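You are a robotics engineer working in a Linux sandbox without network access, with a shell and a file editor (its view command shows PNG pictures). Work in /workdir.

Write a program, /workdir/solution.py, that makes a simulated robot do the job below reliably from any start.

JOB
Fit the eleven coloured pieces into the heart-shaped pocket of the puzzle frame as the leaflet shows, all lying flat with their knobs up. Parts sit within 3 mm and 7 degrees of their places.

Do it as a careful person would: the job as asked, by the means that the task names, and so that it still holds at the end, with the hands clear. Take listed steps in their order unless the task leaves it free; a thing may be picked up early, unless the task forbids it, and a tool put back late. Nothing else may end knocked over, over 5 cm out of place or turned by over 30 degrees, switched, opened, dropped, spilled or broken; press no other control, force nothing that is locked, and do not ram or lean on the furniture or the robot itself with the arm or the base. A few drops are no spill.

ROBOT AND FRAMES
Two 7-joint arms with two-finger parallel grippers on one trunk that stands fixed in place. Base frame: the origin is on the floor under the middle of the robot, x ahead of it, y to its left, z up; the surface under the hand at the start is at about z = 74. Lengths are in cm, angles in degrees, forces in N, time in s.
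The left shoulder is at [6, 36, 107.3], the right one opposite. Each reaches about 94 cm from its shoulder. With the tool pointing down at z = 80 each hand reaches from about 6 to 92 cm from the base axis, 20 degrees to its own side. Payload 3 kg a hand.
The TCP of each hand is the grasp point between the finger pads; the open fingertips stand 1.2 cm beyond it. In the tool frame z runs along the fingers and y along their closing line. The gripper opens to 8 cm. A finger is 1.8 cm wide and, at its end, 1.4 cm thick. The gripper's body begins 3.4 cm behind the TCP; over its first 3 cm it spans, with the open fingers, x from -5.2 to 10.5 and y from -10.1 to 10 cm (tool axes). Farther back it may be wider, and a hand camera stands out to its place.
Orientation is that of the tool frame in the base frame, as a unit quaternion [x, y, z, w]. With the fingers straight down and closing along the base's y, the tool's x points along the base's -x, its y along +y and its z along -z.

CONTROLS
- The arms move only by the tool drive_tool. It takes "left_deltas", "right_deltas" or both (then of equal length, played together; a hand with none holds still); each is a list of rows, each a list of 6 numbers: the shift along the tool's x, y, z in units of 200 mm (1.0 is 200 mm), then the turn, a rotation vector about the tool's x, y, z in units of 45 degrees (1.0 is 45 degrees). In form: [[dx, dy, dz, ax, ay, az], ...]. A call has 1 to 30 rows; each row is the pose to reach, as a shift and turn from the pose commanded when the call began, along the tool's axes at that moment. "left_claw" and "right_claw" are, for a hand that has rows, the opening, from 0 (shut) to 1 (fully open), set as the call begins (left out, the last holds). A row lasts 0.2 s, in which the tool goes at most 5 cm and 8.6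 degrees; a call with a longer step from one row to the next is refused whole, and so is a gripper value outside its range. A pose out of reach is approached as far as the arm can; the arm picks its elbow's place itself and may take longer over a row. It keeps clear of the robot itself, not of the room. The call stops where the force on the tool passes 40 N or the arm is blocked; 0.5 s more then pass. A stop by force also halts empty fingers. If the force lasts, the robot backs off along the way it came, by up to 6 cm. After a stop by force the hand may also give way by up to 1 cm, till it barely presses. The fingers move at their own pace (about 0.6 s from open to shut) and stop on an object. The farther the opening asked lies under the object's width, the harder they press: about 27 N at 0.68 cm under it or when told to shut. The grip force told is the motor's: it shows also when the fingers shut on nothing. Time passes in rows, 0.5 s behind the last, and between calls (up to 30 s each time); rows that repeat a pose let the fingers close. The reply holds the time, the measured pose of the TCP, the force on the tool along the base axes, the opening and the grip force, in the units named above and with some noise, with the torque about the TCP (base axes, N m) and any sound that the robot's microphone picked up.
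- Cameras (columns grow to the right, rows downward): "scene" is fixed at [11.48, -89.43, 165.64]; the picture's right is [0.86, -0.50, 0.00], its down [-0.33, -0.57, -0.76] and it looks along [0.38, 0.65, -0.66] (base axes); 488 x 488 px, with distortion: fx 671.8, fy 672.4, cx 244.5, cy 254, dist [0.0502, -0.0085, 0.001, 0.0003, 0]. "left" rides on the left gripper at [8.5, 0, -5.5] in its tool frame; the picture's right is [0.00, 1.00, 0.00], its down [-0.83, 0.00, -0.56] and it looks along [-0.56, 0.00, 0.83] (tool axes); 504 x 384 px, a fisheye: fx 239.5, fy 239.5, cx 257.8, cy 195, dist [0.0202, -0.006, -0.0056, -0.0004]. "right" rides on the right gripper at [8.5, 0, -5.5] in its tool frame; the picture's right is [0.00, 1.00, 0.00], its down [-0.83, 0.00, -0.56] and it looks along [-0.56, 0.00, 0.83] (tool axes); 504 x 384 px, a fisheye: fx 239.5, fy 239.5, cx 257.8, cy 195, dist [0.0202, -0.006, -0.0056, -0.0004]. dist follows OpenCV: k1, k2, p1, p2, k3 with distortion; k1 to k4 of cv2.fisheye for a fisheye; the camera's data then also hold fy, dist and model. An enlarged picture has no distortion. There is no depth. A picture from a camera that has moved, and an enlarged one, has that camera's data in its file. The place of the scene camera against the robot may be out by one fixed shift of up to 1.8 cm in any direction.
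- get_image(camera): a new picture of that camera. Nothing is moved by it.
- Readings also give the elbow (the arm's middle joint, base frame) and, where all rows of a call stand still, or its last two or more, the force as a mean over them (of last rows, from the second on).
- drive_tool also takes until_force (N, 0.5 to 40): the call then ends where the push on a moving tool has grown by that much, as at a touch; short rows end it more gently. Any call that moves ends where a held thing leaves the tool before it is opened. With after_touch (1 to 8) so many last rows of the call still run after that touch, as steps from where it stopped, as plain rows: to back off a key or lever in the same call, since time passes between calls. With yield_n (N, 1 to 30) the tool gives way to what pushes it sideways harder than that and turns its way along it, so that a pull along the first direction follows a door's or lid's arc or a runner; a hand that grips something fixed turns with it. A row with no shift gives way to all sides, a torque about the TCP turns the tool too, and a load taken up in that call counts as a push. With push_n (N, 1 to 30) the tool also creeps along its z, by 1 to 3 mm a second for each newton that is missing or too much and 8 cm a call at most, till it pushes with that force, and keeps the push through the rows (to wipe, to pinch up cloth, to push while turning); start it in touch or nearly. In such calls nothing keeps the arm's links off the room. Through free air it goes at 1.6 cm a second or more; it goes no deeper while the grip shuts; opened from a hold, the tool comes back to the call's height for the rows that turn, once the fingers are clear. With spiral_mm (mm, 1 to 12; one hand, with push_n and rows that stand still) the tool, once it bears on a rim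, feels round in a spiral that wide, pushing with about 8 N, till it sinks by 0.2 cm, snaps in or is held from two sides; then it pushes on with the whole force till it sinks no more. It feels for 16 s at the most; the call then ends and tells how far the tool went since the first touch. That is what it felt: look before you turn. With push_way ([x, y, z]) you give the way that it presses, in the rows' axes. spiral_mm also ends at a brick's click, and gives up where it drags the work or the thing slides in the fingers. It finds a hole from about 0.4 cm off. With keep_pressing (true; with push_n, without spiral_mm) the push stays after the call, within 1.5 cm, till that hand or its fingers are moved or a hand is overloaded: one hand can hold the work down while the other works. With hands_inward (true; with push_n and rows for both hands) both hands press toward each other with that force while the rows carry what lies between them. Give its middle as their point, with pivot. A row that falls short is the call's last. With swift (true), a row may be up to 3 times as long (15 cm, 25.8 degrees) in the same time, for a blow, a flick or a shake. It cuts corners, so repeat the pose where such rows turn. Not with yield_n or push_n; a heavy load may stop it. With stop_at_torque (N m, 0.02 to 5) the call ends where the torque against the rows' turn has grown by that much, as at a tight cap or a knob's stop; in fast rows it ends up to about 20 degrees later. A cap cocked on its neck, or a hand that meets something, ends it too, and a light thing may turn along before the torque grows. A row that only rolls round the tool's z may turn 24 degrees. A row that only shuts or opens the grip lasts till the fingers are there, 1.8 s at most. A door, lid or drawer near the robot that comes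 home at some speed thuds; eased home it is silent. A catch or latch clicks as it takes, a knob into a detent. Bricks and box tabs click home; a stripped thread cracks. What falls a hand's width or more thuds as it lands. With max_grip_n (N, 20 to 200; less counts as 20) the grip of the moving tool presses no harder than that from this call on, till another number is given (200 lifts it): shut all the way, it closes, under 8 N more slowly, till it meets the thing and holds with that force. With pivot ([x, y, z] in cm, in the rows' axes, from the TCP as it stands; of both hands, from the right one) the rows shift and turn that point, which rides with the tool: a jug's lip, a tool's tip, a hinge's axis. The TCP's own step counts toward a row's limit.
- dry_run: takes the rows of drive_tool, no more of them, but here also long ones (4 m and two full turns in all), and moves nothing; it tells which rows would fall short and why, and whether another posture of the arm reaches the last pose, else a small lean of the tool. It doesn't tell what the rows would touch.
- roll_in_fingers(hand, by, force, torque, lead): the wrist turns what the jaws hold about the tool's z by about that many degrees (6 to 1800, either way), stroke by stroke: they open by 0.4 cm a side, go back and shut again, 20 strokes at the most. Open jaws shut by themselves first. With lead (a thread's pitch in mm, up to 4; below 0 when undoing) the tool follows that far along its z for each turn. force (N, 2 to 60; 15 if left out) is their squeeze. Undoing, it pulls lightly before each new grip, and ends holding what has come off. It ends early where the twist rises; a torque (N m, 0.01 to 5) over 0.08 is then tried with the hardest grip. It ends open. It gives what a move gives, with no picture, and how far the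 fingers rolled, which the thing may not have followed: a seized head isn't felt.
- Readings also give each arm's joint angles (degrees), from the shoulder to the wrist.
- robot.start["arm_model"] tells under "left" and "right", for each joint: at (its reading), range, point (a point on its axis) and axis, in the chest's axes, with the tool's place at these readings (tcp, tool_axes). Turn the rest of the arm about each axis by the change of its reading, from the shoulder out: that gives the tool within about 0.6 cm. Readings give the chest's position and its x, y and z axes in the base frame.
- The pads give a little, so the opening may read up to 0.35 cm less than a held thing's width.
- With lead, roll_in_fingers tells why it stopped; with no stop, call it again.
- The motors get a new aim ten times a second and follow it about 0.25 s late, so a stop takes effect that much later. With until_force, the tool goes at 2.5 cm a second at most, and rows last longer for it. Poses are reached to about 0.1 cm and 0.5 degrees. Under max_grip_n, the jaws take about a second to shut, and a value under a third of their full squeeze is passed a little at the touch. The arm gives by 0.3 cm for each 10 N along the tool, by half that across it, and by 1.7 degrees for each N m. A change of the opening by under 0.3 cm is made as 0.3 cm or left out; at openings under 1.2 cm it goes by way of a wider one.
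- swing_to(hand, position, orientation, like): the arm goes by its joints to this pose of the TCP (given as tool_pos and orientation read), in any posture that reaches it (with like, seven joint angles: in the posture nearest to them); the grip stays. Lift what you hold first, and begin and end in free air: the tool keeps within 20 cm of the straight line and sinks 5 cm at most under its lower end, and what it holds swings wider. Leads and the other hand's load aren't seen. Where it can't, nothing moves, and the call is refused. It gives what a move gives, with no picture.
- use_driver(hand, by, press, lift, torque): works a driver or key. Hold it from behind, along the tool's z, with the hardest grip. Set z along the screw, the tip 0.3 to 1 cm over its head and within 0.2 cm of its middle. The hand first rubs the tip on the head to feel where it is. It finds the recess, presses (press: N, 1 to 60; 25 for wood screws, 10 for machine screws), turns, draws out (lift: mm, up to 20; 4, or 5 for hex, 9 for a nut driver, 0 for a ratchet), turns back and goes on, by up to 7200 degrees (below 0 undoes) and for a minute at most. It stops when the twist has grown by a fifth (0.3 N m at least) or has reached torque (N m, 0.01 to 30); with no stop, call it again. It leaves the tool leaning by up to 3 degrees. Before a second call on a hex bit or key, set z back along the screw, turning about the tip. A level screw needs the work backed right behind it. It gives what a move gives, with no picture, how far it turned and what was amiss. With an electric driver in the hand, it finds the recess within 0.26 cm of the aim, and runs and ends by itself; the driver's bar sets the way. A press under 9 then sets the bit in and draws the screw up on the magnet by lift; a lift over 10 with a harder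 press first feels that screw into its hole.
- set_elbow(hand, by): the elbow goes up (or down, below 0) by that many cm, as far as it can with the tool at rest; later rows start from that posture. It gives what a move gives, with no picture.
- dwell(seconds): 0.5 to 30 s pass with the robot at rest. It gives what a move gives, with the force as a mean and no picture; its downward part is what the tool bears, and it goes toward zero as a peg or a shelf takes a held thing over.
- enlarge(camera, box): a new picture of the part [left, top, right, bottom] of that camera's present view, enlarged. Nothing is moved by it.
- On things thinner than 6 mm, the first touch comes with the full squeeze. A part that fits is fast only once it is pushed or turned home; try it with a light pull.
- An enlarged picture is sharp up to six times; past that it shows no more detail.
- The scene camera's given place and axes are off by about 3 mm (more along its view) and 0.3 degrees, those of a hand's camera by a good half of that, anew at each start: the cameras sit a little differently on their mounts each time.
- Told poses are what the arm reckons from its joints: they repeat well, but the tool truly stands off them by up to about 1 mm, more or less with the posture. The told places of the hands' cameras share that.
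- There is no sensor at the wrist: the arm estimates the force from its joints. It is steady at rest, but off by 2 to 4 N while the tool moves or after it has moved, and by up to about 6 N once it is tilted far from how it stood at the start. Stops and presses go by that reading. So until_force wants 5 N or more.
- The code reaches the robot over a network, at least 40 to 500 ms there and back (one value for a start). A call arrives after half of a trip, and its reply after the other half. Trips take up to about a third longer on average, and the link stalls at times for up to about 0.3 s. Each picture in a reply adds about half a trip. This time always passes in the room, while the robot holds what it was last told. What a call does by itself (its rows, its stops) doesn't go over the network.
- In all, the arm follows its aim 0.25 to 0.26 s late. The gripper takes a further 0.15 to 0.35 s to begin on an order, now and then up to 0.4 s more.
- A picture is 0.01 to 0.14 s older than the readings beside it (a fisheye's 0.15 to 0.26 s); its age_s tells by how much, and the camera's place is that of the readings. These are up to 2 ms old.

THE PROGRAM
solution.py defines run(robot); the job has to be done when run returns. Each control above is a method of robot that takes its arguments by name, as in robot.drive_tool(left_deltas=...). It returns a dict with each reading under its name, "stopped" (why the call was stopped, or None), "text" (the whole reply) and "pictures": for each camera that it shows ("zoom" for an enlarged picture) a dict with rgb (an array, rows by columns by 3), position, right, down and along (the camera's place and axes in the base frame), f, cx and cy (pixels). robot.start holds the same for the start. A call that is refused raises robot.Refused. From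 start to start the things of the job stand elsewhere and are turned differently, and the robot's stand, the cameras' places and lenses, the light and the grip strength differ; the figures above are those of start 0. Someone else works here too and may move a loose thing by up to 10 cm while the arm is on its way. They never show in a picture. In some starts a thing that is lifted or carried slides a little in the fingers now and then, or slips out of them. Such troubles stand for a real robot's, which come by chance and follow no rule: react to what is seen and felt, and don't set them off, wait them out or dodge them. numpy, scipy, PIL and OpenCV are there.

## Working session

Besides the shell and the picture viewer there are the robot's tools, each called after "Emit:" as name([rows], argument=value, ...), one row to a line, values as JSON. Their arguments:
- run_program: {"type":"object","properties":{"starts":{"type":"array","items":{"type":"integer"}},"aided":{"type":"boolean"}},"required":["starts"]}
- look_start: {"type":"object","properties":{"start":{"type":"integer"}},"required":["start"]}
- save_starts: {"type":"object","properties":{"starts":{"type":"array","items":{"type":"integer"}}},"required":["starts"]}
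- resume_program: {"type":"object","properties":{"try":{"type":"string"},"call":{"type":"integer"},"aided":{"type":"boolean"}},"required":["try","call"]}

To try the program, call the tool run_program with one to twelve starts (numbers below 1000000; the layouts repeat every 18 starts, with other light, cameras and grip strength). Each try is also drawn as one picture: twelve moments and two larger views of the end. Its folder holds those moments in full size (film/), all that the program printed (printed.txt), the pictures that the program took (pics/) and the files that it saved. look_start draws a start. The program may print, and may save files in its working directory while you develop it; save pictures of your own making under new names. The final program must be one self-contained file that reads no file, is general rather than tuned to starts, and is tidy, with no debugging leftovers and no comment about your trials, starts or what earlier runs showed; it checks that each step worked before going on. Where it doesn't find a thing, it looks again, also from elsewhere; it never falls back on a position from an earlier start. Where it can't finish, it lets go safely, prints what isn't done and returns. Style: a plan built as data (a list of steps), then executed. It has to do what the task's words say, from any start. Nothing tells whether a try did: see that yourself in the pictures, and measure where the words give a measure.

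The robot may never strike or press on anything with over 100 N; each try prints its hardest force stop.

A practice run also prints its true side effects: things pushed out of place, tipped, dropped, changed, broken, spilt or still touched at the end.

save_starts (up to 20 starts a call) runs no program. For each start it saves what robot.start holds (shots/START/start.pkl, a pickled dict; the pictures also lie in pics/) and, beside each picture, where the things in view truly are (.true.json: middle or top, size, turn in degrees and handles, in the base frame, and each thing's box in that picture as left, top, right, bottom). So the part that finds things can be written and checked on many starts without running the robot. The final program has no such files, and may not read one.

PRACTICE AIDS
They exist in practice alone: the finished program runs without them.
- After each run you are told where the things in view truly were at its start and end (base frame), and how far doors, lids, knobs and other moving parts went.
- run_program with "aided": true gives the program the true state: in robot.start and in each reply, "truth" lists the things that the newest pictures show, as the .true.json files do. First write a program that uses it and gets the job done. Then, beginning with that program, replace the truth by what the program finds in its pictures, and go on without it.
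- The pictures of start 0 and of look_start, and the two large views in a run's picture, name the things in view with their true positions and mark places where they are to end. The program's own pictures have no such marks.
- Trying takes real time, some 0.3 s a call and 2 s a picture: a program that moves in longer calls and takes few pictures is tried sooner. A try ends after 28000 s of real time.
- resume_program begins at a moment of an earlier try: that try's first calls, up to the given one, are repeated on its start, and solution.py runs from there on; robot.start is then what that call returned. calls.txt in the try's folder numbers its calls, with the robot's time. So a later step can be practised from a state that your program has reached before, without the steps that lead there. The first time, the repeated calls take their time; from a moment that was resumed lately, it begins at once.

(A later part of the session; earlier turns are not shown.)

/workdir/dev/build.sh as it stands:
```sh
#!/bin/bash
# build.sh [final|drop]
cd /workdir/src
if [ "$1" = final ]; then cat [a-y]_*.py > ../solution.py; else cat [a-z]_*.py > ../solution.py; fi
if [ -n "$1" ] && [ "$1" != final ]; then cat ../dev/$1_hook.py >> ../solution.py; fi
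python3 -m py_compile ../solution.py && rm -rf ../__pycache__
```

```bash
cd /workdir; dev/build.sh final; wc -l solution.py; awk 'length>100{print FILENAME": "FNR": "length}' solution.py; grep -nE "print\(|open\(|pickle|truth|TODO|debug|start [0-9]|trial" solution.py; python3 - <<'E'
import ast,re,collections
s=open('/workdir/solution.py').read(); t=ast.parse(s)
names=collections.Counter(re.findall(r'[A-Za-z_][A-Za-z_0-9]*',s))
defs=[n.name for n in ast.walk(t) if isinstance(n,(ast.FunctionDef,ast.ClassDef))]
consts=[x.id for n in t.body if isinstance(n,ast.Assign) for tg in n.targets for x in ast.walk(tg) if isinstance(x,ast.Name)]
imports=[a.asname or a.name for n in t.body if isinstance(n,(ast.Import,ast.ImportFrom)) for a in n.names]
print('unused:',[n for n in defs+consts+imports if names[n]<2])
for f in ast.walk(t):
    if isinstance(f,ast.FunctionDef):
        st={x.id for x in ast.walk(f) if isinstance(x,ast.Name) and isinstance(x.ctx,ast.Store)}|{a.arg for a in f.args.args}
        ld={x.id for x in ast.walk(f) if isinstance(x,ast.Name) and isinstance(x.ctx,ast.Load)}
        if st-ld-{'_','self'}: print(f.name,st-ld-{'_','self'})
E
cp solution.py dev/good_023.py; md5sum solution.py
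```

```text
1650 solution.py
475:        def misses(trial):
477:                        for view, part, body in zip(views, edges, placing(trial * spread))]
1621:            print(f"{name}: {10 * norm(error[:2]):.1f} mm and {abs(error[2]):.1f} degrees off")
1638:                print(" ".join([step, *arguments]) + f": {mishap}")
1648:            print("Not done:", "; ".join(" ".join(left) for left in PLAN[index:]))
1650:    print("All eleven pieces lie in their places.")
unused: ['run', '__add__']
3ce90b6ec4e5477ba54addf10439376f  solution.py
```

Emit:
run_program(starts=[81,82,83,84,85,86,87,88,89,90,91,92])

```text
start 81: the program ran to its end; ended at 534 s after 371 calls; force stops 0; side effects: none; picture: runs/023_start81/film.png
truly, at the start (base frame, cm): puzzle frame middle [62.3, -0.3, 74.9], turned 88.0 degrees; puzzle piece middle [84.1, 26.8, 75.5], turned -162.0 degrees; puzzle piece middle [79.6, -30.7, 75.5], turned -1.0 degrees; puzzle piece middle [59.9, 37.4, 75.5], turned 9.0 degrees; puzzle piece middle [66.7, -38.7, 75.5], turned -89.0 degrees; puzzle piece middle [78.7, -22.4, 75.5], turned -101.0 degrees; puzzle piece middle [42.9, -12.8, 75.5], turned 170.0 degrees; puzzle piece middle [42.6, 25.4, 75.5], turned 101.0 degrees; puzzle piece middle [57.5, -22.6, 75.5], turned -45.0 degrees; puzzle piece middle [79.6, 8.4, 75.5], turned 155.0 degrees; puzzle piece middle [58.7, 24.8, 75.5], turned 59.0 degrees; puzzle piece middle [71.6, 33.1, 75.5], turned 33.0 degrees
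truly, at the end (base frame, cm): puzzle frame middle [62.3, -0.3, 74.9], turned 88.0 degrees; puzzle piece middle [56.8, -2.3, 76.6], turned 88.0 degrees; puzzle piece middle [57.3, 2.3, 76.6], turned 88.0 degrees; puzzle piece middle [56.4, -6.3, 76.6], turned 89.0 degrees; puzzle piece middle [57.9, 6.3, 76.6], turned 88.0 degrees; puzzle piece middle [60.9, -6.2, 76.6], turned 88.0 degrees; puzzle piece middle [61.1, 4.7, 76.6], turned 88.0 degrees; puzzle piece middle [60.7, -1.0, 76.6], turned 88.0 degrees; puzzle piece middle [64.1, -4.1, 76.6], turned 88.0 degrees; puzzle piece middle [64.9, 3.8, 76.6], turned 88.0 degrees; puzzle piece middle [63.9, 0.1, 76.6], turned 88.0 degrees; puzzle piece middle [67.6, -0.6, 76.6], turned 89.0 degrees
brown: 0.3 mm and 0.1 degrees off
blue: 0.8 mm and 0.0 degrees off
black: 0.5 mm and 0.3 degrees off
pink: 0.6 mm and 0.1 degrees off
orange: 0.8 mm and 0.1 degrees off
white: 1.1 mm and 0.5 degrees off
green: 1.0 mm and 0.1 degrees off
purple: 1.4 mm and 0.5 degrees off
teal: 0.2 mm and 0.4 degrees off
yellow: 1.1 mm and 0.1 degrees off
red: 0.5 mm and 0.1 degrees off
All eleven pieces lie in their places.

start 82: the program ran to its end; ended at 744 s after 416 calls; force stops 0; side effects: none; picture: runs/023_start82/film.png
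truly, at the start (base frame, cm): puzzle frame middle [68.6, -2.6, 74.9], turned -179.0 degrees; puzzle piece middle [75.2, 17.5, 75.5], turned 143.0 degrees; puzzle piece middle [77.2, -39.0, 75.5], turned -126.0 degrees; puzzle piece middle [54.2, 12.5, 75.5], turned -77.0 degrees; puzzle piece middle [66.4, -22.0, 75.5], turned -143.0 degrees; puzzle piece middle [60.2, -34.5, 75.5], turned 63.0 degrees; puzzle piece middle [49.2, -50.8, 75.5], turned -4.0 degrees; puzzle piece middle [85.8, 10.5, 75.5], turned 178.0 degrees; puzzle piece middle [41.6, -31.5, 75.5], turned 175.0 degrees; puzzle piece middle [57.8, 26.9, 75.5], turned 92.0 degrees; puzzle piece middle [68.3, 25.3, 75.5], turned -1.0 degrees; puzzle piece middle [85.8, 18.5, 75.5], turned 51.0 degrees; leaflet middle [93.4, -20.1, 87.3], turned -87.0 degrees
truly, at the end (base frame, cm): puzzle frame middle [68.6, -2.6, 74.9], turned -179.0 degrees; puzzle piece middle [70.8, -8.0, 76.6], turned -179.0 degrees; puzzle piece middle [66.2, -7.7, 76.6], turned -179.0 degrees; puzzle piece middle [74.9, -8.3, 76.6], turned -179.0 degrees; puzzle piece middle [62.2, -7.4, 76.6], turned 180.0 degrees; puzzle piece middle [74.6, -3.8, 76.6], turned -179.0 degrees; puzzle piece middle [63.7, -4.0, 76.6], turned -179.0 degrees; puzzle piece middle [69.5, -4.2, 76.6], turned -179.0 degrees; puzzle piece middle [72.4, -0.8, 76.6], turned -179.0 degrees; puzzle piece middle [64.4, -0.1, 76.6], turned -179.0 degrees; puzzle piece middle [68.2, -1.0, 76.6], turned -179.0 degrees; puzzle piece middle [68.8, 2.7, 76.6], turned -179.0 degrees
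fit brown: the left hand stopped short: stopped in row 5 (left hand): the held thing left the tool; the commanded pose is now the measured one
fit brown: the left hand stopped short: stopped in row 6 (left hand): the held thing left the tool; the commanded pose is now the measured one
brown: 0.6 mm and 0.2 degrees off
blue: 0.5 mm and 0.1 degrees off
black: 1.6 mm and 0.2 degrees off
pink: 1.4 mm and 0.0 degrees off
orange: 0.4 mm and 0.1 degrees off
white: 0.9 mm and 0.1 degrees off
green: 2.0 mm and 0.5 degrees off
purple: 0.9 mm and 1.1 degrees off
teal: 0.7 mm and 0.6 degrees off
yellow: 1.4 mm and 0.1 degrees off
red: 0.6 mm and 0.1 degrees off
All eleven pieces lie in their places.

start 83: the program ran to its end; ended at 800 s after 413 calls; force stops 0; side effects: none; picture: runs/023_start83/film.png
truly, at the start (base frame, cm): puzzle frame middle [76.8, -2.5, 74.9], turned -93.0 degrees; puzzle piece middle [83.0, 22.0, 75.5], turned -118.0 degrees; puzzle piece middle [74.6, -36.9, 75.5], turned -150.0 degrees; puzzle piece middle [63.1, 14.7, 75.5], turned -178.0 degrees; puzzle piece middle [65.7, -20.5, 75.5], turned 42.0 degrees; puzzle piece middle [75.9, -25.0, 75.5], turned -103.0 degrees; puzzle piece middle [54.3, -14.2, 75.5], turned -150.0 degrees; puzzle piece middle [73.6, 23.1, 75.5], turned 163.0 degrees; puzzle piece middle [62.6, -31.7, 75.5], turned -40.0 degrees; puzzle piece middle [54.3, 18.5, 75.5], turned 74.0 degrees; puzzle piece middle [68.1, 34.6, 75.5], turned -42.0 degrees; puzzle piece middle [92.9, 35.6, 75.5], turned -166.0 degrees
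truly, at the end (base frame, cm): puzzle frame middle [76.8, -2.5, 74.9], turned -93.0 degrees; puzzle piece middle [82.4, -0.6, 76.6], turned -94.0 degrees; puzzle piece middle [81.9, -5.3, 76.6], turned -93.0 degrees; puzzle piece middle [82.9, 3.4, 76.6], turned -93.0 degrees; puzzle piece middle [81.2, -9.2, 76.6], turned -94.0 degrees; puzzle piece middle [78.5, 3.4, 76.6], turned -93.0 degrees; puzzle piece middle [78.0, -7.5, 76.6], turned -92.0 degrees; puzzle piece middle [78.5, -1.8, 76.6], turned -94.0 degrees; puzzle piece middle [75.3, 1.4, 76.6], turned -93.0 degrees; puzzle piece middle [74.1, -6.5, 76.6], turned -93.0 degrees; puzzle piece middle [75.2, -2.8, 76.6], turned -93.0 degrees; puzzle piece middle [71.5, -2.0, 76.6], turned -93.0 degrees
fit brown: the brown piece isn't where it was
brown: 0.3 mm and 0.0 degrees off
blue: 0.4 mm and 0.1 degrees off
black: 1.4 mm and 0.1 degrees off
pink: 0.9 mm and 0.3 degrees off
orange: 0.2 mm and 0.0 degrees off
white: 0.9 mm and 0.5 degrees off
green: 0.8 mm and 0.5 degrees off
purple: 0.5 mm and 0.6 degrees off
teal: 0.3 mm and 0.4 degrees off
yellow: 1.1 mm and 0.1 degrees off
red: 0.4 mm and 1.4 degrees off
All eleven pieces lie in their places.

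start 84: the program ran to its end; ended at 537 s after 381 calls; force stops 0; side effects: none; picture: runs/023_start84/film.png
truly, at the start (base frame, cm): puzzle frame middle [68.2, -6.5, 74.9], turned -90.0 degrees; puzzle piece middle [73.9, 10.4, 75.5], turned -93.0 degrees; puzzle piece middle [74.8, -34.0, 75.5], turned -92.0 degrees; puzzle piece middle [79.2, 17.5, 75.5], turned 100.0 degrees; puzzle piece middle [77.8, -24.6, 75.5], turned -144.0 degrees; puzzle piece middle [83.2, -36.6, 75.5], turned 43.0 degrees; puzzle piece middle [58.4, -29.2, 75.5], turned 61.0 degrees; puzzle piece middle [62.7, 35.5, 75.5], turned -119.0 degrees; puzzle piece middle [75.4, -44.0, 75.5], turned -89.0 degrees; puzzle piece middle [56.3, 24.0, 75.5], turned -6.0 degrees; puzzle piece middle [51.0, 3.2, 75.5], turned -135.0 degrees; puzzle piece middle [89.7, 27.1, 75.5], turned -127.0 degrees; leaflet middle [97.8, -4.0, 87.3], turned -90.0 degrees
truly, at the end (base frame, cm): puzzle frame middle [68.2, -6.5, 74.9], turned -90.0 degrees; puzzle piece middle [73.6, -4.4, 76.6], turned -90.0 degrees; puzzle piece middle [73.4, -9.0, 76.6], turned -90.0 degrees; puzzle piece middle [74.0, -0.4, 76.6], turned -90.0 degrees; puzzle piece middle [72.8, -13.0, 76.6], turned -90.0 degrees; puzzle piece middle [69.6, -0.5, 76.6], turned -90.0 degrees; puzzle piece middle [69.6, -11.4, 76.6], turned -90.0 degrees; puzzle piece middle [69.8, -5.7, 76.6], turned -90.0 degrees; puzzle piece middle [66.4, -2.7, 76.6], turned -90.0 degrees; puzzle piece middle [65.7, -10.5, 76.6], turned -90.0 degrees; puzzle piece middle [66.6, -6.9, 76.6], turned -90.0 degrees; puzzle piece middle [62.9, -6.2, 76.6], turned -90.0 degrees
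fit blue: the blue piece isn't where it was
brown: 0.7 mm and 0.1 degrees off
blue: 0.7 mm and 0.0 degrees off
black: 0.6 mm and 1.1 degrees off
pink: 1.4 mm and 0.2 degrees off
orange: 0.6 mm and 0.2 degrees off
white: 1.1 mm and 0.5 degrees off
green: 1.4 mm and 0.0 degrees off
purple: 1.0 mm and 0.0 degrees off
teal: 0.8 mm and 0.4 degrees off
yellow: 0.6 mm and 0.3 degrees off
red: 0.8 mm and 0.4 degrees off
All eleven pieces lie in their places.

start 85: the program ran to its end; ended at 683 s after 434 calls; force stops 1, the hardest at 40 N; side effects: none; picture: runs/023_start85/film.png
truly, at the start (base frame, cm): puzzle frame middle [75.3, 6.2, 74.9], turned -88.0 degrees; puzzle piece middle [73.6, 40.1, 75.5], turned 27.0 degrees; puzzle piece middle [87.4, -11.6, 75.5], turned 11.0 degrees; puzzle piece middle [53.4, 15.5, 75.5], turned -175.0 degrees; puzzle piece middle [75.2, -12.6, 75.5], turned -112.0 degrees; puzzle piece middle [74.4, -29.1, 75.5], turned -119.0 degrees; puzzle piece middle [50.5, -29.6, 75.5], turned -32.0 degrees; puzzle piece middle [75.1, 32.2, 75.5], turned -9.0 degrees; puzzle piece middle [51.8, -10.4, 75.5], turned -115.0 degrees; puzzle piece middle [71.5, 24.2, 75.5], turned -126.0 degrees; puzzle piece middle [81.3, 45.0, 75.5], turned -25.0 degrees; puzzle piece middle [61.2, 40.5, 75.5], turned -59.0 degrees
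truly, at the end (base frame, cm): puzzle frame middle [75.3, 6.2, 74.9], turned -88.0 degrees; puzzle piece middle [80.7, 8.6, 76.6], turned -88.0 degrees; puzzle piece middle [80.5, 3.9, 76.6], turned -88.0 degrees; puzzle piece middle [80.8, 12.6, 76.6], turned -87.0 degrees; puzzle piece middle [80.3, -0.1, 76.6], turned -88.0 degrees; puzzle piece middle [76.4, 12.2, 76.6], turned -88.0 degrees; puzzle piece middle [76.8, 1.3, 76.6], turned -87.0 degrees; puzzle piece middle [77.0, 7.1, 76.6], turned -88.0 degrees; puzzle piece middle [73.4, 9.9, 76.6], turned -88.0 degrees; puzzle piece middle [72.9, 2.0, 76.6], turned -88.0 degrees; puzzle piece middle [73.7, 5.7, 76.6], turned -87.0 degrees; puzzle piece middle [70.0, 6.3, 76.6], turned -88.0 degrees
fit pink: the left hand stopped short: stopped in row 1 (left hand): the force on the tool passed its limit at 40 N (the readings are from after the stop); the commanded pose is now the measured one
brown: 0.4 mm and 0.2 degrees off
blue: 0.4 mm and 0.1 degrees off
black: 1.2 mm and 0.0 degrees off
pink: 0.9 mm and 0.1 degrees off
orange: 0.5 mm and 0.5 degrees off
white: 0.8 mm and 0.4 degrees off
green: 1.5 mm and 0.1 degrees off
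purple: 0.3 mm and 0.2 degrees off
teal: 0.5 mm and 0.6 degrees off
yellow: 0.6 mm and 0.4 degrees off
red: 0.8 mm and 0.4 degrees off
All eleven pieces lie in their places.

start 86: the program ran to its end; ended at 607 s after 418 calls; force stops 0; side effects: none; picture: runs/023_start86/film.png
truly, at the start (base frame, cm): puzzle frame middle [69.4, -12.0, 74.9], turned -77.0 degrees; puzzle piece middle [75.8, 5.5, 75.5], turned 114.0 degrees; puzzle piece middle [57.0, -44.5, 75.5], turned -107.0 degrees; puzzle piece middle [83.0, 10.3, 75.5], turned 93.0 degrees; puzzle piece middle [71.9, -30.0, 75.5], turned -104.0 degrees; puzzle piece middle [81.7, -29.6, 75.5], turned -9.0 degrees; puzzle piece middle [49.1, -28.4, 75.5], turned 178.0 degrees; puzzle piece middle [61.2, 32.9, 75.5], turned 104.0 degrees; puzzle piece middle [86.5, -40.8, 75.5], turned 137.0 degrees; puzzle piece middle [74.1, 16.7, 75.5], turned -18.0 degrees; puzzle piece middle [77.2, 33.7, 75.5], turned 168.0 degrees; puzzle piece middle [43.8, 21.1, 75.5], turned -87.0 degrees
truly, at the end (base frame, cm): puzzle frame middle [69.3, -12.0, 74.9], turned -77.0 degrees; puzzle piece middle [74.1, -8.7, 76.6], turned -77.0 degrees; puzzle piece middle [74.9, -13.2, 76.6], turned -77.0 degrees; puzzle piece middle [73.5, -4.6, 76.6], turned -76.0 degrees; puzzle piece middle [75.4, -17.2, 76.6], turned -78.0 degrees; puzzle piece middle [69.2, -5.9, 76.6], turned -77.0 degrees; puzzle piece middle [71.8, -16.5, 76.6], turned -77.0 degrees; puzzle piece middle [70.8, -10.9, 76.6], turned -77.0 degrees; puzzle piece middle [66.7, -8.7, 76.6], turned -77.0 degrees; puzzle piece middle [67.9, -16.6, 76.6], turned -77.0 degrees; puzzle piece middle [67.9, -12.8, 76.6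], turned -77.0 degrees; puzzle piece middle [64.1, -13.0, 76.6], turned -77.0 degrees
fit brown: the left hand stopped short: stopped in row 6 (left hand): the held thing left the tool; the commanded pose is now the measured one
fit pink: the left hand stopped short: stopped in row 6 (left hand): the held thing left the tool; the commanded pose is now the measured one
brown: 0.7 mm and 0.3 degrees off
blue: 1.0 mm and 0.2 degrees off
black: 0.5 mm and 0.4 degrees off
pink: 0.8 mm and 0.2 degrees off
orange: 1.5 mm and 0.2 degrees off
white: 1.0 mm and 0.0 degrees off
green: 0.9 mm and 0.2 degrees off
purple: 0.9 mm and 1.1 degrees off
teal: 0.2 mm and 0.3 degrees off
yellow: 1.2 mm and 0.3 degrees off
red: 1.3 mm and 0.1 degrees off
All eleven pieces lie in their places.

start 87: the program ran to its end; ended at 533 s after 394 calls; force stops 0; side effects: none; picture: runs/023_start87/film.png
truly, at the start (base frame, cm): puzzle frame middle [69.4, -11.4, 74.9], turned -73.0 degrees; puzzle piece middle [78.0, 8.5, 75.5], turned -84.0 degrees; puzzle piece middle [72.2, -47.7, 75.5], turned 160.0 degrees; puzzle piece middle [46.1, 8.7, 75.5], turned -107.0 degrees; puzzle piece middle [41.6, -21.4, 75.5], turned 76.0 degrees; puzzle piece middle [83.3, -40.5, 75.5], turned 105.0 degrees; puzzle piece middle [42.2, -37.3, 75.5], turned -18.0 degrees; puzzle piece middle [77.1, 27.9, 75.5], turned 47.0 degrees; puzzle piece middle [70.4, -30.1, 75.5], turned 116.0 degrees; puzzle piece middle [55.4, 26.1, 75.5], turned -120.0 degrees; puzzle piece middle [64.4, 6.3, 75.5], turned 10.0 degrees; puzzle piece middle [77.3, 18.2, 75.5], turned 44.0 degrees
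truly, at the end (base frame, cm): puzzle frame middle [69.4, -11.4, 74.9], turned -73.0 degrees; puzzle piece middle [74.0, -7.7, 76.6], turned -73.0 degrees; puzzle piece middle [75.0, -12.3, 76.6], turned -73.0 degrees; puzzle piece middle [73.0, -3.8, 76.6], turned -73.0 degrees; puzzle piece middle [75.8, -16.2, 76.6], turned -73.0 degrees; puzzle piece middle [68.8, -5.4, 76.6], turned -73.0 degrees; puzzle piece middle [72.1, -15.8, 76.6], turned -73.0 degrees; puzzle piece middle [70.8, -10.2, 76.6], turned -73.0 degrees; puzzle piece middle [66.5, -8.4, 76.6], turned -73.0 degrees; puzzle piece middle [68.2, -16.1, 76.6], turned -73.0 degrees; puzzle piece middle [67.9, -12.3, 76.6], turned -73.0 degrees; puzzle piece middle [64.2, -12.8, 76.6], turned -73.0 degrees
fit orange: the right hand stopped short: stopped in row 6 (right hand): the held thing left the tool; the commanded pose is now the measured one
brown: 0.8 mm and 0.1 degrees off
blue: 1.2 mm and 0.0 degrees off
black: 2.0 mm and 0.1 degrees off
pink: 0.9 mm and 0.1 degrees off
orange: 1.6 mm and 0.2 degrees off
white: 0.3 mm and 0.1 degrees off
green: 1.3 mm and 0.1 degrees off
purple: 0.4 mm and 0.6 degrees off
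teal: 0.9 mm and 0.2 degrees off
yellow: 0.8 mm and 0.5 degrees off
red: 1.1 mm and 0.0 degrees off
All eleven pieces lie in their places.

start 88: the program ran to its end; ended at 523 s after 389 calls; force stops 0; side effects: none; picture: runs/023_start88/film.png
truly, at the start (base frame, cm): puzzle frame middle [63.9, -10.9, 74.9], turned -92.0 degrees; puzzle piece middle [92.4, 18.7, 75.5], turned 121.0 degrees; puzzle piece middle [80.0, -38.6, 75.5], turned -178.0 degrees; puzzle piece middle [56.1, 5.4, 75.5], turned 41.0 degrees; puzzle piece middle [70.0, -31.1, 75.5], turned -178.0 degrees; puzzle piece middle [78.1, -30.1, 75.5], turned -109.0 degrees; puzzle piece middle [59.7, -34.7, 75.5], turned -77.0 degrees; puzzle piece middle [47.6, -2.8, 75.5], turned 114.0 degrees; puzzle piece middle [41.5, -34.7, 75.5], turned 141.0 degrees; puzzle piece middle [57.0, 20.0, 75.5], turned -169.0 degrees; puzzle piece middle [77.9, 13.2, 75.5], turned -179.0 degrees; puzzle piece middle [64.8, 9.6, 75.5], turned -80.0 degrees
truly, at the end (base frame, cm): puzzle frame middle [63.9, -10.9, 74.9], turned -92.0 degrees; puzzle piece middle [69.4, -8.9, 76.6], turned -93.0 degrees; puzzle piece middle [68.9, -13.6, 76.6], turned -92.0 degrees; puzzle piece middle [69.8, -4.9, 76.6], turned -92.0 degrees; puzzle piece middle [68.4, -17.5, 76.6], turned -92.0 degrees; puzzle piece middle [65.4, -5.1, 76.6], turned -93.0 degrees; puzzle piece middle [65.1, -15.9, 76.6], turned -92.0 degrees; puzzle piece middle [65.6, -10.2, 76.6], turned -93.0 degrees; puzzle piece middle [62.2, -7.0, 76.6], turned -92.0 degrees; puzzle piece middle [61.3, -14.8, 76.6], turned -92.0 degrees; puzzle piece middle [62.3, -11.2, 76.6], turned -92.0 degrees; puzzle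 piece middle [58.6, -10.4, 76.6], turned -92.0 degrees
brown: 0.5 mm and 0.1 degrees off
blue: 1.2 mm and 0.2 degrees off
black: 0.9 mm and 0.1 degrees off
pink: 0.7 mm and 0.0 degrees off
orange: 1.4 mm and 1.1 degrees off
white: 0.6 mm and 0.5 degrees off
green: 0.6 mm and 0.3 degrees off
purple: 0.5 mm and 0.1 degrees off
teal: 0.8 mm and 0.2 degrees off
yellow: 1.3 mm and 0.2 degrees off
red: 1.5 mm and 0.5 degrees off
All eleven pieces lie in their places.

start 89: the program ran to its end; ended at 677 s after 425 calls; force stops 0; side effects: none; picture: runs/023_start89/film.png
truly, at the start (base frame, cm): puzzle frame middle [64.4, -7.2, 74.9], turned -81.0 degrees; puzzle piece middle [52.3, 17.6, 75.5], turned 82.0 degrees; puzzle piece middle [44.0, -40.2, 75.5], turned -92.0 degrees; puzzle piece middle [43.5, -13.1, 75.5], turned -104.0 degrees; puzzle piece middle [63.8, -45.3, 75.5], turned -165.0 degrees; puzzle piece middle [77.5, -31.7, 75.5], turned -22.0 degrees; puzzle piece middle [60.6, -27.5, 75.5], turned -2.0 degrees; puzzle piece middle [54.8, 26.3, 75.5], turned -92.0 degrees; puzzle piece middle [52.9, -29.2, 75.5], turned -100.0 degrees; puzzle piece middle [57.9, 9.3, 75.5], turned 172.0 degrees; puzzle piece middle [74.6, 14.7, 75.5], turned 59.0 degrees; puzzle piece middle [74.2, 32.3, 75.5], turned 132.0 degrees; leaflet middle [94.1, -5.2, 87.3], turned -95.0 degrees
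truly, at the end (base frame, cm): puzzle frame middle [64.4, -7.2, 74.9], turned -81.0 degrees; puzzle piece middle [69.4, -4.1, 76.6], turned -80.0 degrees; puzzle piece middle [69.9, -8.8, 76.6], turned -82.0 degrees; puzzle piece middle [69.1, -0.2, 76.6], turned -80.0 degrees; puzzle piece middle [70.2, -12.8, 76.6], turned -82.0 degrees; puzzle piece middle [64.7, -1.2, 76.6], turned -81.0 degrees; puzzle piece middle [66.7, -11.9, 76.6], turned -81.0 degrees; puzzle piece middle [66.0, -6.2, 76.6], turned -80.0 degrees; puzzle piece middle [62.1, -3.8, 76.6], turned -81.0 degrees; puzzle piece middle [62.7, -11.8, 76.6], turned -81.0 degrees; puzzle piece middle [63.0, -7.9, 76.6], turned -81.0 degrees; puzzle piece middle [59.2, -7.9, 76.6], turned -81.0 degrees
fit pink: the pink piece isn't in the fingers as it should be
fit pink: the left hand stopped short: stopped in row 5 (left hand): the held thing left the tool; the commanded pose is now the measured one
brown: 0.4 mm and 0.2 degrees off
blue: 0.5 mm and 0.0 degrees off
black: 0.0 mm and 0.2 degrees off
pink: 0.4 mm and 0.1 degrees off
orange: 1.2 mm and 0.2 degrees off
white: 0.6 mm and 0.3 degrees off
green: 1.0 mm and 0.3 degrees off
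purple: 0.6 mm and 0.8 degrees off
teal: 0.4 mm and 0.2 degrees off
yellow: 0.4 mm and 0.9 degrees off
red: 1.0 mm and 0.7 degrees off
All eleven pieces lie in their places.

start 90: the program ran to its end; ended at 529 s after 396 calls; force stops 0; side effects: none; picture: runs/023_start90/film.png
truly, at the start (base frame, cm): puzzle frame middle [64.6, 5.7, 74.9], turned -95.0 degrees; puzzle piece middle [83.7, 21.2, 75.5], turned -160.0 degrees; puzzle piece middle [62.2, -15.5, 75.5], turned -19.0 degrees; puzzle piece middle [44.7, 11.5, 75.5], turned -172.0 degrees; puzzle piece middle [75.1, -14.9, 75.5], turned -150.0 degrees; puzzle piece middle [45.1, -16.7, 75.5], turned 58.0 degrees; puzzle piece middle [77.4, -25.3, 75.5], turned -84.0 degrees; puzzle piece middle [40.1, 27.8, 75.5], turned 147.0 degrees; puzzle piece middle [56.2, -31.4, 75.5], turned 75.0 degrees; puzzle piece middle [39.4, 19.3, 75.5], turned -161.0 degrees; puzzle piece middle [54.6, 38.2, 75.5], turned -162.0 degrees; puzzle piece middle [58.8, 26.6, 75.5], turned -81.0 degrees; leaflet middle [95.4, -7.0, 87.3], turned -85.0 degrees
truly, at the end (base frame, cm): puzzle frame middle [64.6, 5.7, 74.9], turned -95.0 degrees; puzzle piece middle [70.1, 7.3, 76.6], turned -95.0 degrees; puzzle piece middle [69.4, 2.8, 76.6], turned -95.0 degrees; puzzle piece middle [70.9, 11.4, 76.6], turned -95.0 degrees; puzzle piece middle [68.7, -1.2, 76.6], turned -96.0 degrees; puzzle piece middle [66.5, 11.5, 76.6], turned -95.0 degrees; puzzle piece middle [65.5, 0.6, 76.6], turned -95.0 degrees; puzzle piece middle [66.3, 6.3, 76.6], turned -95.0 degrees; puzzle piece middle [63.2, 9.6, 76.6], turned -95.0 degrees; puzzle piece middle [61.7, 1.8, 76.6], turned -95.0 degrees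; puzzle piece middle [62.9, 5.4, 76.6], turned -95.0 degrees; puzzle piece middle [59.3, 6.4, 76.6], turned -95.0 degrees
fit blue: the right hand stopped short: stopped in row 6 (right hand): the held thing left the tool; the commanded pose is now the measured one
brown: 0.6 mm and 0.1 degrees off
blue: 0.6 mm and 0.1 degrees off
black: 1.5 mm and 0.2 degrees off
pink: 1.4 mm and 0.2 degrees off
orange: 0.3 mm and 0.7 degrees off
white: 0.8 mm and 0.1 degrees off
green: 1.2 mm and 0.1 degrees off
purple: 1.1 mm and 0.8 degrees off
teal: 0.4 mm and 0.0 degrees off
yellow: 1.3 mm and 0.0 degrees off
red: 1.0 mm and 0.2 degrees off
All eleven pieces lie in their places.

start 91: the program ran to its end; ended at 841 s after 457 calls; force stops 0; side effects: none; picture: runs/023_start91/film.png
truly, at the start (base frame, cm): puzzle frame middle [66.7, -0.3, 74.9], turned -91.0 degrees; puzzle piece middle [62.8, 30.3, 75.5], turned 155.0 degrees; puzzle piece middle [76.0, -22.7, 75.5], turned -117.0 degrees; puzzle piece middle [51.0, 1.3, 75.5], turned 152.0 degrees; puzzle piece middle [69.7, -36.5, 75.5], turned 14.0 degrees; puzzle piece middle [57.9, -39.7, 75.5], turned 96.0 degrees; puzzle piece middle [62.5, -23.7, 75.5], turned -47.0 degrees; puzzle piece middle [66.5, 20.1, 75.5], turned -158.0 degrees; puzzle piece middle [48.4, -23.5, 75.5], turned 133.0 degrees; puzzle piece middle [75.2, 34.3, 75.5], turned 90.0 degrees; puzzle piece middle [39.4, 27.9, 75.5], turned 14.0 degrees; puzzle piece middle [75.5, 19.3, 75.5], turned -40.0 degrees; leaflet middle [93.5, 0.7, 87.3], turned -89.0 degrees
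truly, at the end (base frame, cm): puzzle frame middle [66.7, -0.3, 74.9], turned -91.0 degrees; puzzle piece middle [72.1, 1.8, 76.6], turned -91.0 degrees; puzzle piece middle [71.8, -2.8, 76.6], turned -90.0 degrees; puzzle piece middle [72.5, 5.8, 76.6], turned -90.0 degrees; puzzle piece middle [71.4, -6.8, 76.6], turned -90.0 degrees; puzzle piece middle [68.1, 5.6, 76.6], turned -91.0 degrees; puzzle piece middle [68.1, -5.3, 76.6], turned -89.0 degrees; puzzle piece middle [68.3, 0.4, 76.6], turned -90.0 degrees; puzzle piece middle [64.9, 3.5, 76.6], turned -91.0 degrees; puzzle piece middle [64.1, -4.4, 76.6], turned -91.0 degrees; puzzle piece middle [65.1, -0.8, 76.6], turned -91.0 degrees; puzzle piece middle [61.4, 0.0, 76.6], turned -91.0 degrees
fit brown: the brown piece isn't where it was
fit black: the left hand stopped short: stopped in row 5 (left hand): the held thing left the tool; the commanded pose is now the measured one
fit teal: the left hand stopped short: stopped in row 6 (left hand): the held thing left the tool; the commanded pose is now the measured one
brown: 0.8 mm and 0.1 degrees off
blue: 0.4 mm and 0.3 degrees off
black: 1.3 mm and 0.6 degrees off
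pink: 1.0 mm and 0.2 degrees off
orange: 1.1 mm and 0.6 degrees off
white: 1.7 mm and 0.4 degrees off
green: 0.4 mm and 1.1 degrees off
purple: 0.4 mm and 0.6 degrees off
teal: 0.6 mm and 0.5 degrees off
yellow: 0.9 mm and 0.9 degrees off
red: 1.1 mm and 0.3 degrees off
All eleven pieces lie in their places.

start 92: the program ran to its end; ended at 623 s after 388 calls; force stops 0; side effects: none; picture: runs/023_start92/film.png
truly, at the start (base frame, cm): puzzle frame middle [72.9, -2.6, 74.9], turned -73.0 degrees; puzzle piece middle [70.4, 35.0, 75.5], turned -50.0 degrees; puzzle piece middle [73.9, -27.7, 75.5], turned -95.0 degrees; puzzle piece middle [58.0, 42.0, 75.5], turned 74.0 degrees; puzzle piece middle [45.5, -26.5, 75.5], turned 68.0 degrees; puzzle piece middle [78.7, -20.5, 75.5], turned -74.0 degrees; puzzle piece middle [76.3, -41.8, 75.5], turned 65.0 degrees; puzzle piece middle [68.1, 18.6, 75.5], turned -1.0 degrees; puzzle piece middle [53.7, -9.3, 75.5], turned -94.0 degrees; puzzle piece middle [47.3, 32.5, 75.5], turned -33.0 degrees; puzzle piece middle [72.6, 25.6, 75.5], turned 145.0 degrees; puzzle piece middle [86.4, 31.2, 75.5], turned 74.0 degrees
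truly, at the end (base frame, cm): puzzle frame middle [72.9, -2.6, 74.9], turned -73.0 degrees; puzzle piece middle [77.6, 1.1, 76.6], turned -73.0 degrees; puzzle piece middle [78.7, -3.5, 76.6], turned -73.0 degrees; puzzle piece middle [76.6, 5.0, 76.6], turned -73.0 degrees; puzzle piece middle [79.4, -7.5, 76.6], turned -73.0 degrees; puzzle piece middle [72.5, 3.4, 76.6], turned -74.0 degrees; puzzle piece middle [75.8, -7.0, 76.6], turned -73.0 degrees; puzzle piece middle [74.4, -1.4, 76.6], turned -73.0 degrees; puzzle piece middle [70.2, 0.4, 76.6], turned -73.0 degrees; puzzle piece middle [71.8, -7.3, 76.6], turned -73.0 degrees; puzzle piece middle [71.5, -3.5, 76.6], turned -73.0 degrees; puzzle piece middle [67.7, -3.9, 76.6], turned -73.0 degrees
brown: 0.9 mm and 0.0 degrees off
blue: 0.4 mm and 0.2 degrees off
black: 1.1 mm and 0.6 degrees off
pink: 0.7 mm and 0.2 degrees off
orange: 0.5 mm and 0.7 degrees off
white: 0.5 mm and 0.0 degrees off
green: 0.2 mm and 0.4 degrees off
purple: 0.6 mm and 0.3 degrees off
teal: 0.9 mm and 0.6 degrees off
yellow: 1.0 mm and 0.3 degrees off
red: 0.6 mm and 0.3 degrees off
All eleven pieces lie in their places.
```

```bash
cd /workdir/runs/023_start85; ls; head -3 calls.txt | cut -c1-300; grep -n -iE "limit|stopped" calls.txt | cut -c1-300; ls pics | wc -l; ls film; sed -n 120,165p calls.txt | cut -c1-170
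```

```text
calls.txt
film
film.png
pics
printed.txt
solution.py
1 2.3 s drive_tool
2 4.6 s drive_tool
3 4.8 s get_image
244
00_0s.png
01_22s.png
02_68s.png
03_93s.png
04_121s.png
05_173s.png
06_220s.png
07_310s.png
08_384s.png
09_473s.png
10_648s.png
11_683s.png
120 179.0 s drive_tool
121 180.9 s drive_tool
122 181.2 s enlarge
123 182.2 s dry_run
124 185.5 s drive_tool
125 185.8 s enlarge
126 188.2 s drive_tool
127 190.8 s drive_tool
128 192.0 s drive_tool
129 193.4 s drive_tool
130 195.5 s drive_tool
131 197.2 s drive_tool
132 201.6 s drive_tool
133 205.3 s drive_tool
134 205.6 s get_image
135 205.9 s get_image
136 208.3 s enlarge
137 211.7 s drive_tool
138 214.9 s swing_to
139 215.1 s dry_run
140 220.3 s drive_tool
141 220.5 s enlarge
142 221.3 s dry_run
143 228.0 s drive_tool
144 228.3 s enlarge
145 228.7 s dry_run
146 233.9 s drive_tool
147 234.1 s enlarge
148 235.1 s dry_run
149 238.1 s drive_tool
150 238.3 s enlarge
151 240.8 s drive_tool
152 243.4 s drive_tool
153 244.7 s drive_tool
154 244.9 s enlarge
155 247.2 s drive_tool
156 247.5 s dry_run
157 249.9 s drive_tool
158 250.1 s enlarge
159 251.0 s enlarge
160 253.4 s drive_tool
161 253.6 s enlarge
162 255.3 s drive_tool
163 256.8 s drive_tool
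164 258.4 s drive_tool
165 259.9 s drive_tool
```

```bash
cd /workdir; md5sum solution.py dev/good_023.py; ls runs/023_start85 runs/023_start85/pics | head -120; sed -n 120,155p runs/023_start85/calls.txt | cut -c1-260; cat runs/023_start85/printed.txt
```

```text
3ce90b6ec4e5477ba54addf10439376f  solution.py
3ce90b6ec4e5477ba54addf10439376f  dev/good_023.py
runs/023_start85:
calls.txt
film
film.png
pics
printed.txt
solution.py

runs/023_start85/pics:
000_left.json
000_left.png
000_right.json
000_right.png
000_scene.json
000_scene.png
003_left.json
003_left.png
004_right.json
004_right.png
006_zoom.json
006_zoom.png
007_zoom.json
007_zoom.png
008_zoom.json
008_zoom.png
009_zoom.json
009_zoom.png
011_zoom.json
011_zoom.png
012_zoom.json
012_zoom.png
013_zoom.json
013_zoom.png
014_zoom.json
014_zoom.png
015_zoom.json
015_zoom.png
016_zoom.json
016_zoom.png
017_zoom.json
017_zoom.png
019_zoom.json
019_zoom.png
024_zoom.json
024_zoom.png
027_zoom.json
027_zoom.png
029_zoom.json
029_zoom.png
033_zoom.json
033_zoom.png
039_zoom.json
039_zoom.png
042_zoom.json
042_zoom.png
044_zoom.json
044_zoom.png
048_zoom.json
048_zoom.png
054_zoom.json
054_zoom.png
059_zoom.json
059_zoom.png
064_zoom.json
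064_zoom.png
065_zoom.json
065_zoom.png
068_zoom.json
068_zoom.png
077_zoom.json
077_zoom.png
083_zoom.json
083_zoom.png
087_zoom.json
087_zoom.png
092_zoom.json
092_zoom.png
097_zoom.json
097_zoom.png
098_zoom.json
098_zoom.png
100_zoom.json
100_zoom.png
110_zoom.json
110_zoom.png
115_zoom.json
115_zoom.png
119_zoom.json
119_zoom.png
124_zoom.json
124_zoom.png
128_zoom.json
128_zoom.png
129_zoom.json
129_zoom.png
132_zoom.json
132_zoom.png
141_zoom.json
141_zoom.png
146_zoom.json
146_zoom.png
150_zoom.json
150_zoom.png
161_left.json
161_left.png
162_right.json
162_right.png
163_zoom.json
163_zoom.png
169_zoom.json
169_zoom.png
172_zoom.json
172_zoom.png
176_zoom.json
176_zoom.png
179_zoom.json
179_zoom.png
183_zoom.json
183_zoom.png
188_zoom.json
120 179.0 s drive_tool
121 180.9 s drive_tool
122 181.2 s enlarge
123 182.2 s dry_run
124 185.5 s drive_tool
125 185.8 s enlarge
126 188.2 s drive_tool
127 190.8 s drive_tool
128 192.0 s drive_tool
129 193.4 s drive_tool
130 195.5 s drive_tool
131 197.2 s drive_tool
132 201.6 s drive_tool
133 205.3 s drive_tool
134 205.6 s get_image
135 205.9 s get_image
136 208.3 s enlarge
137 211.7 s drive_tool
138 214.9 s swing_to
139 215.1 s dry_run
140 220.3 s drive_tool
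141 220.5 s enlarge
142 221.3 s dry_run
143 228.0 s drive_tool
144 228.3 s enlarge
145 228.7 s dry_run
146 233.9 s drive_tool
147 234.1 s enlarge
148 235.1 s dry_run
149 238.1 s drive_tool
150 238.3 s enlarge
151 240.8 s drive_tool
152 243.4 s drive_tool
153 244.7 s drive_tool
154 244.9 s enlarge
155 247.2 s drive_tool
fit pink: the left hand stopped short: stopped in row 1 (left hand): the force on the tool passed its limit at 40 N (the readings are from after the stop); the commanded pose is now the measured one
brown: 0.4 mm and 0.2 degrees off
blue: 0.4 mm and 0.1 degrees off
black: 1.2 mm and 0.0 degrees off
pink: 0.9 mm and 0.1 degrees off
orange: 0.5 mm and 0.5 degrees off
white: 0.8 mm and 0.4 degrees off
green: 1.5 mm and 0.1 degrees off
purple: 0.3 mm and 0.2 degrees off
teal: 0.5 mm and 0.6 degrees off
yellow: 0.6 mm and 0.4 degrees off
red: 0.8 mm and 0.4 degrees off
All eleven pieces lie in their places.
```

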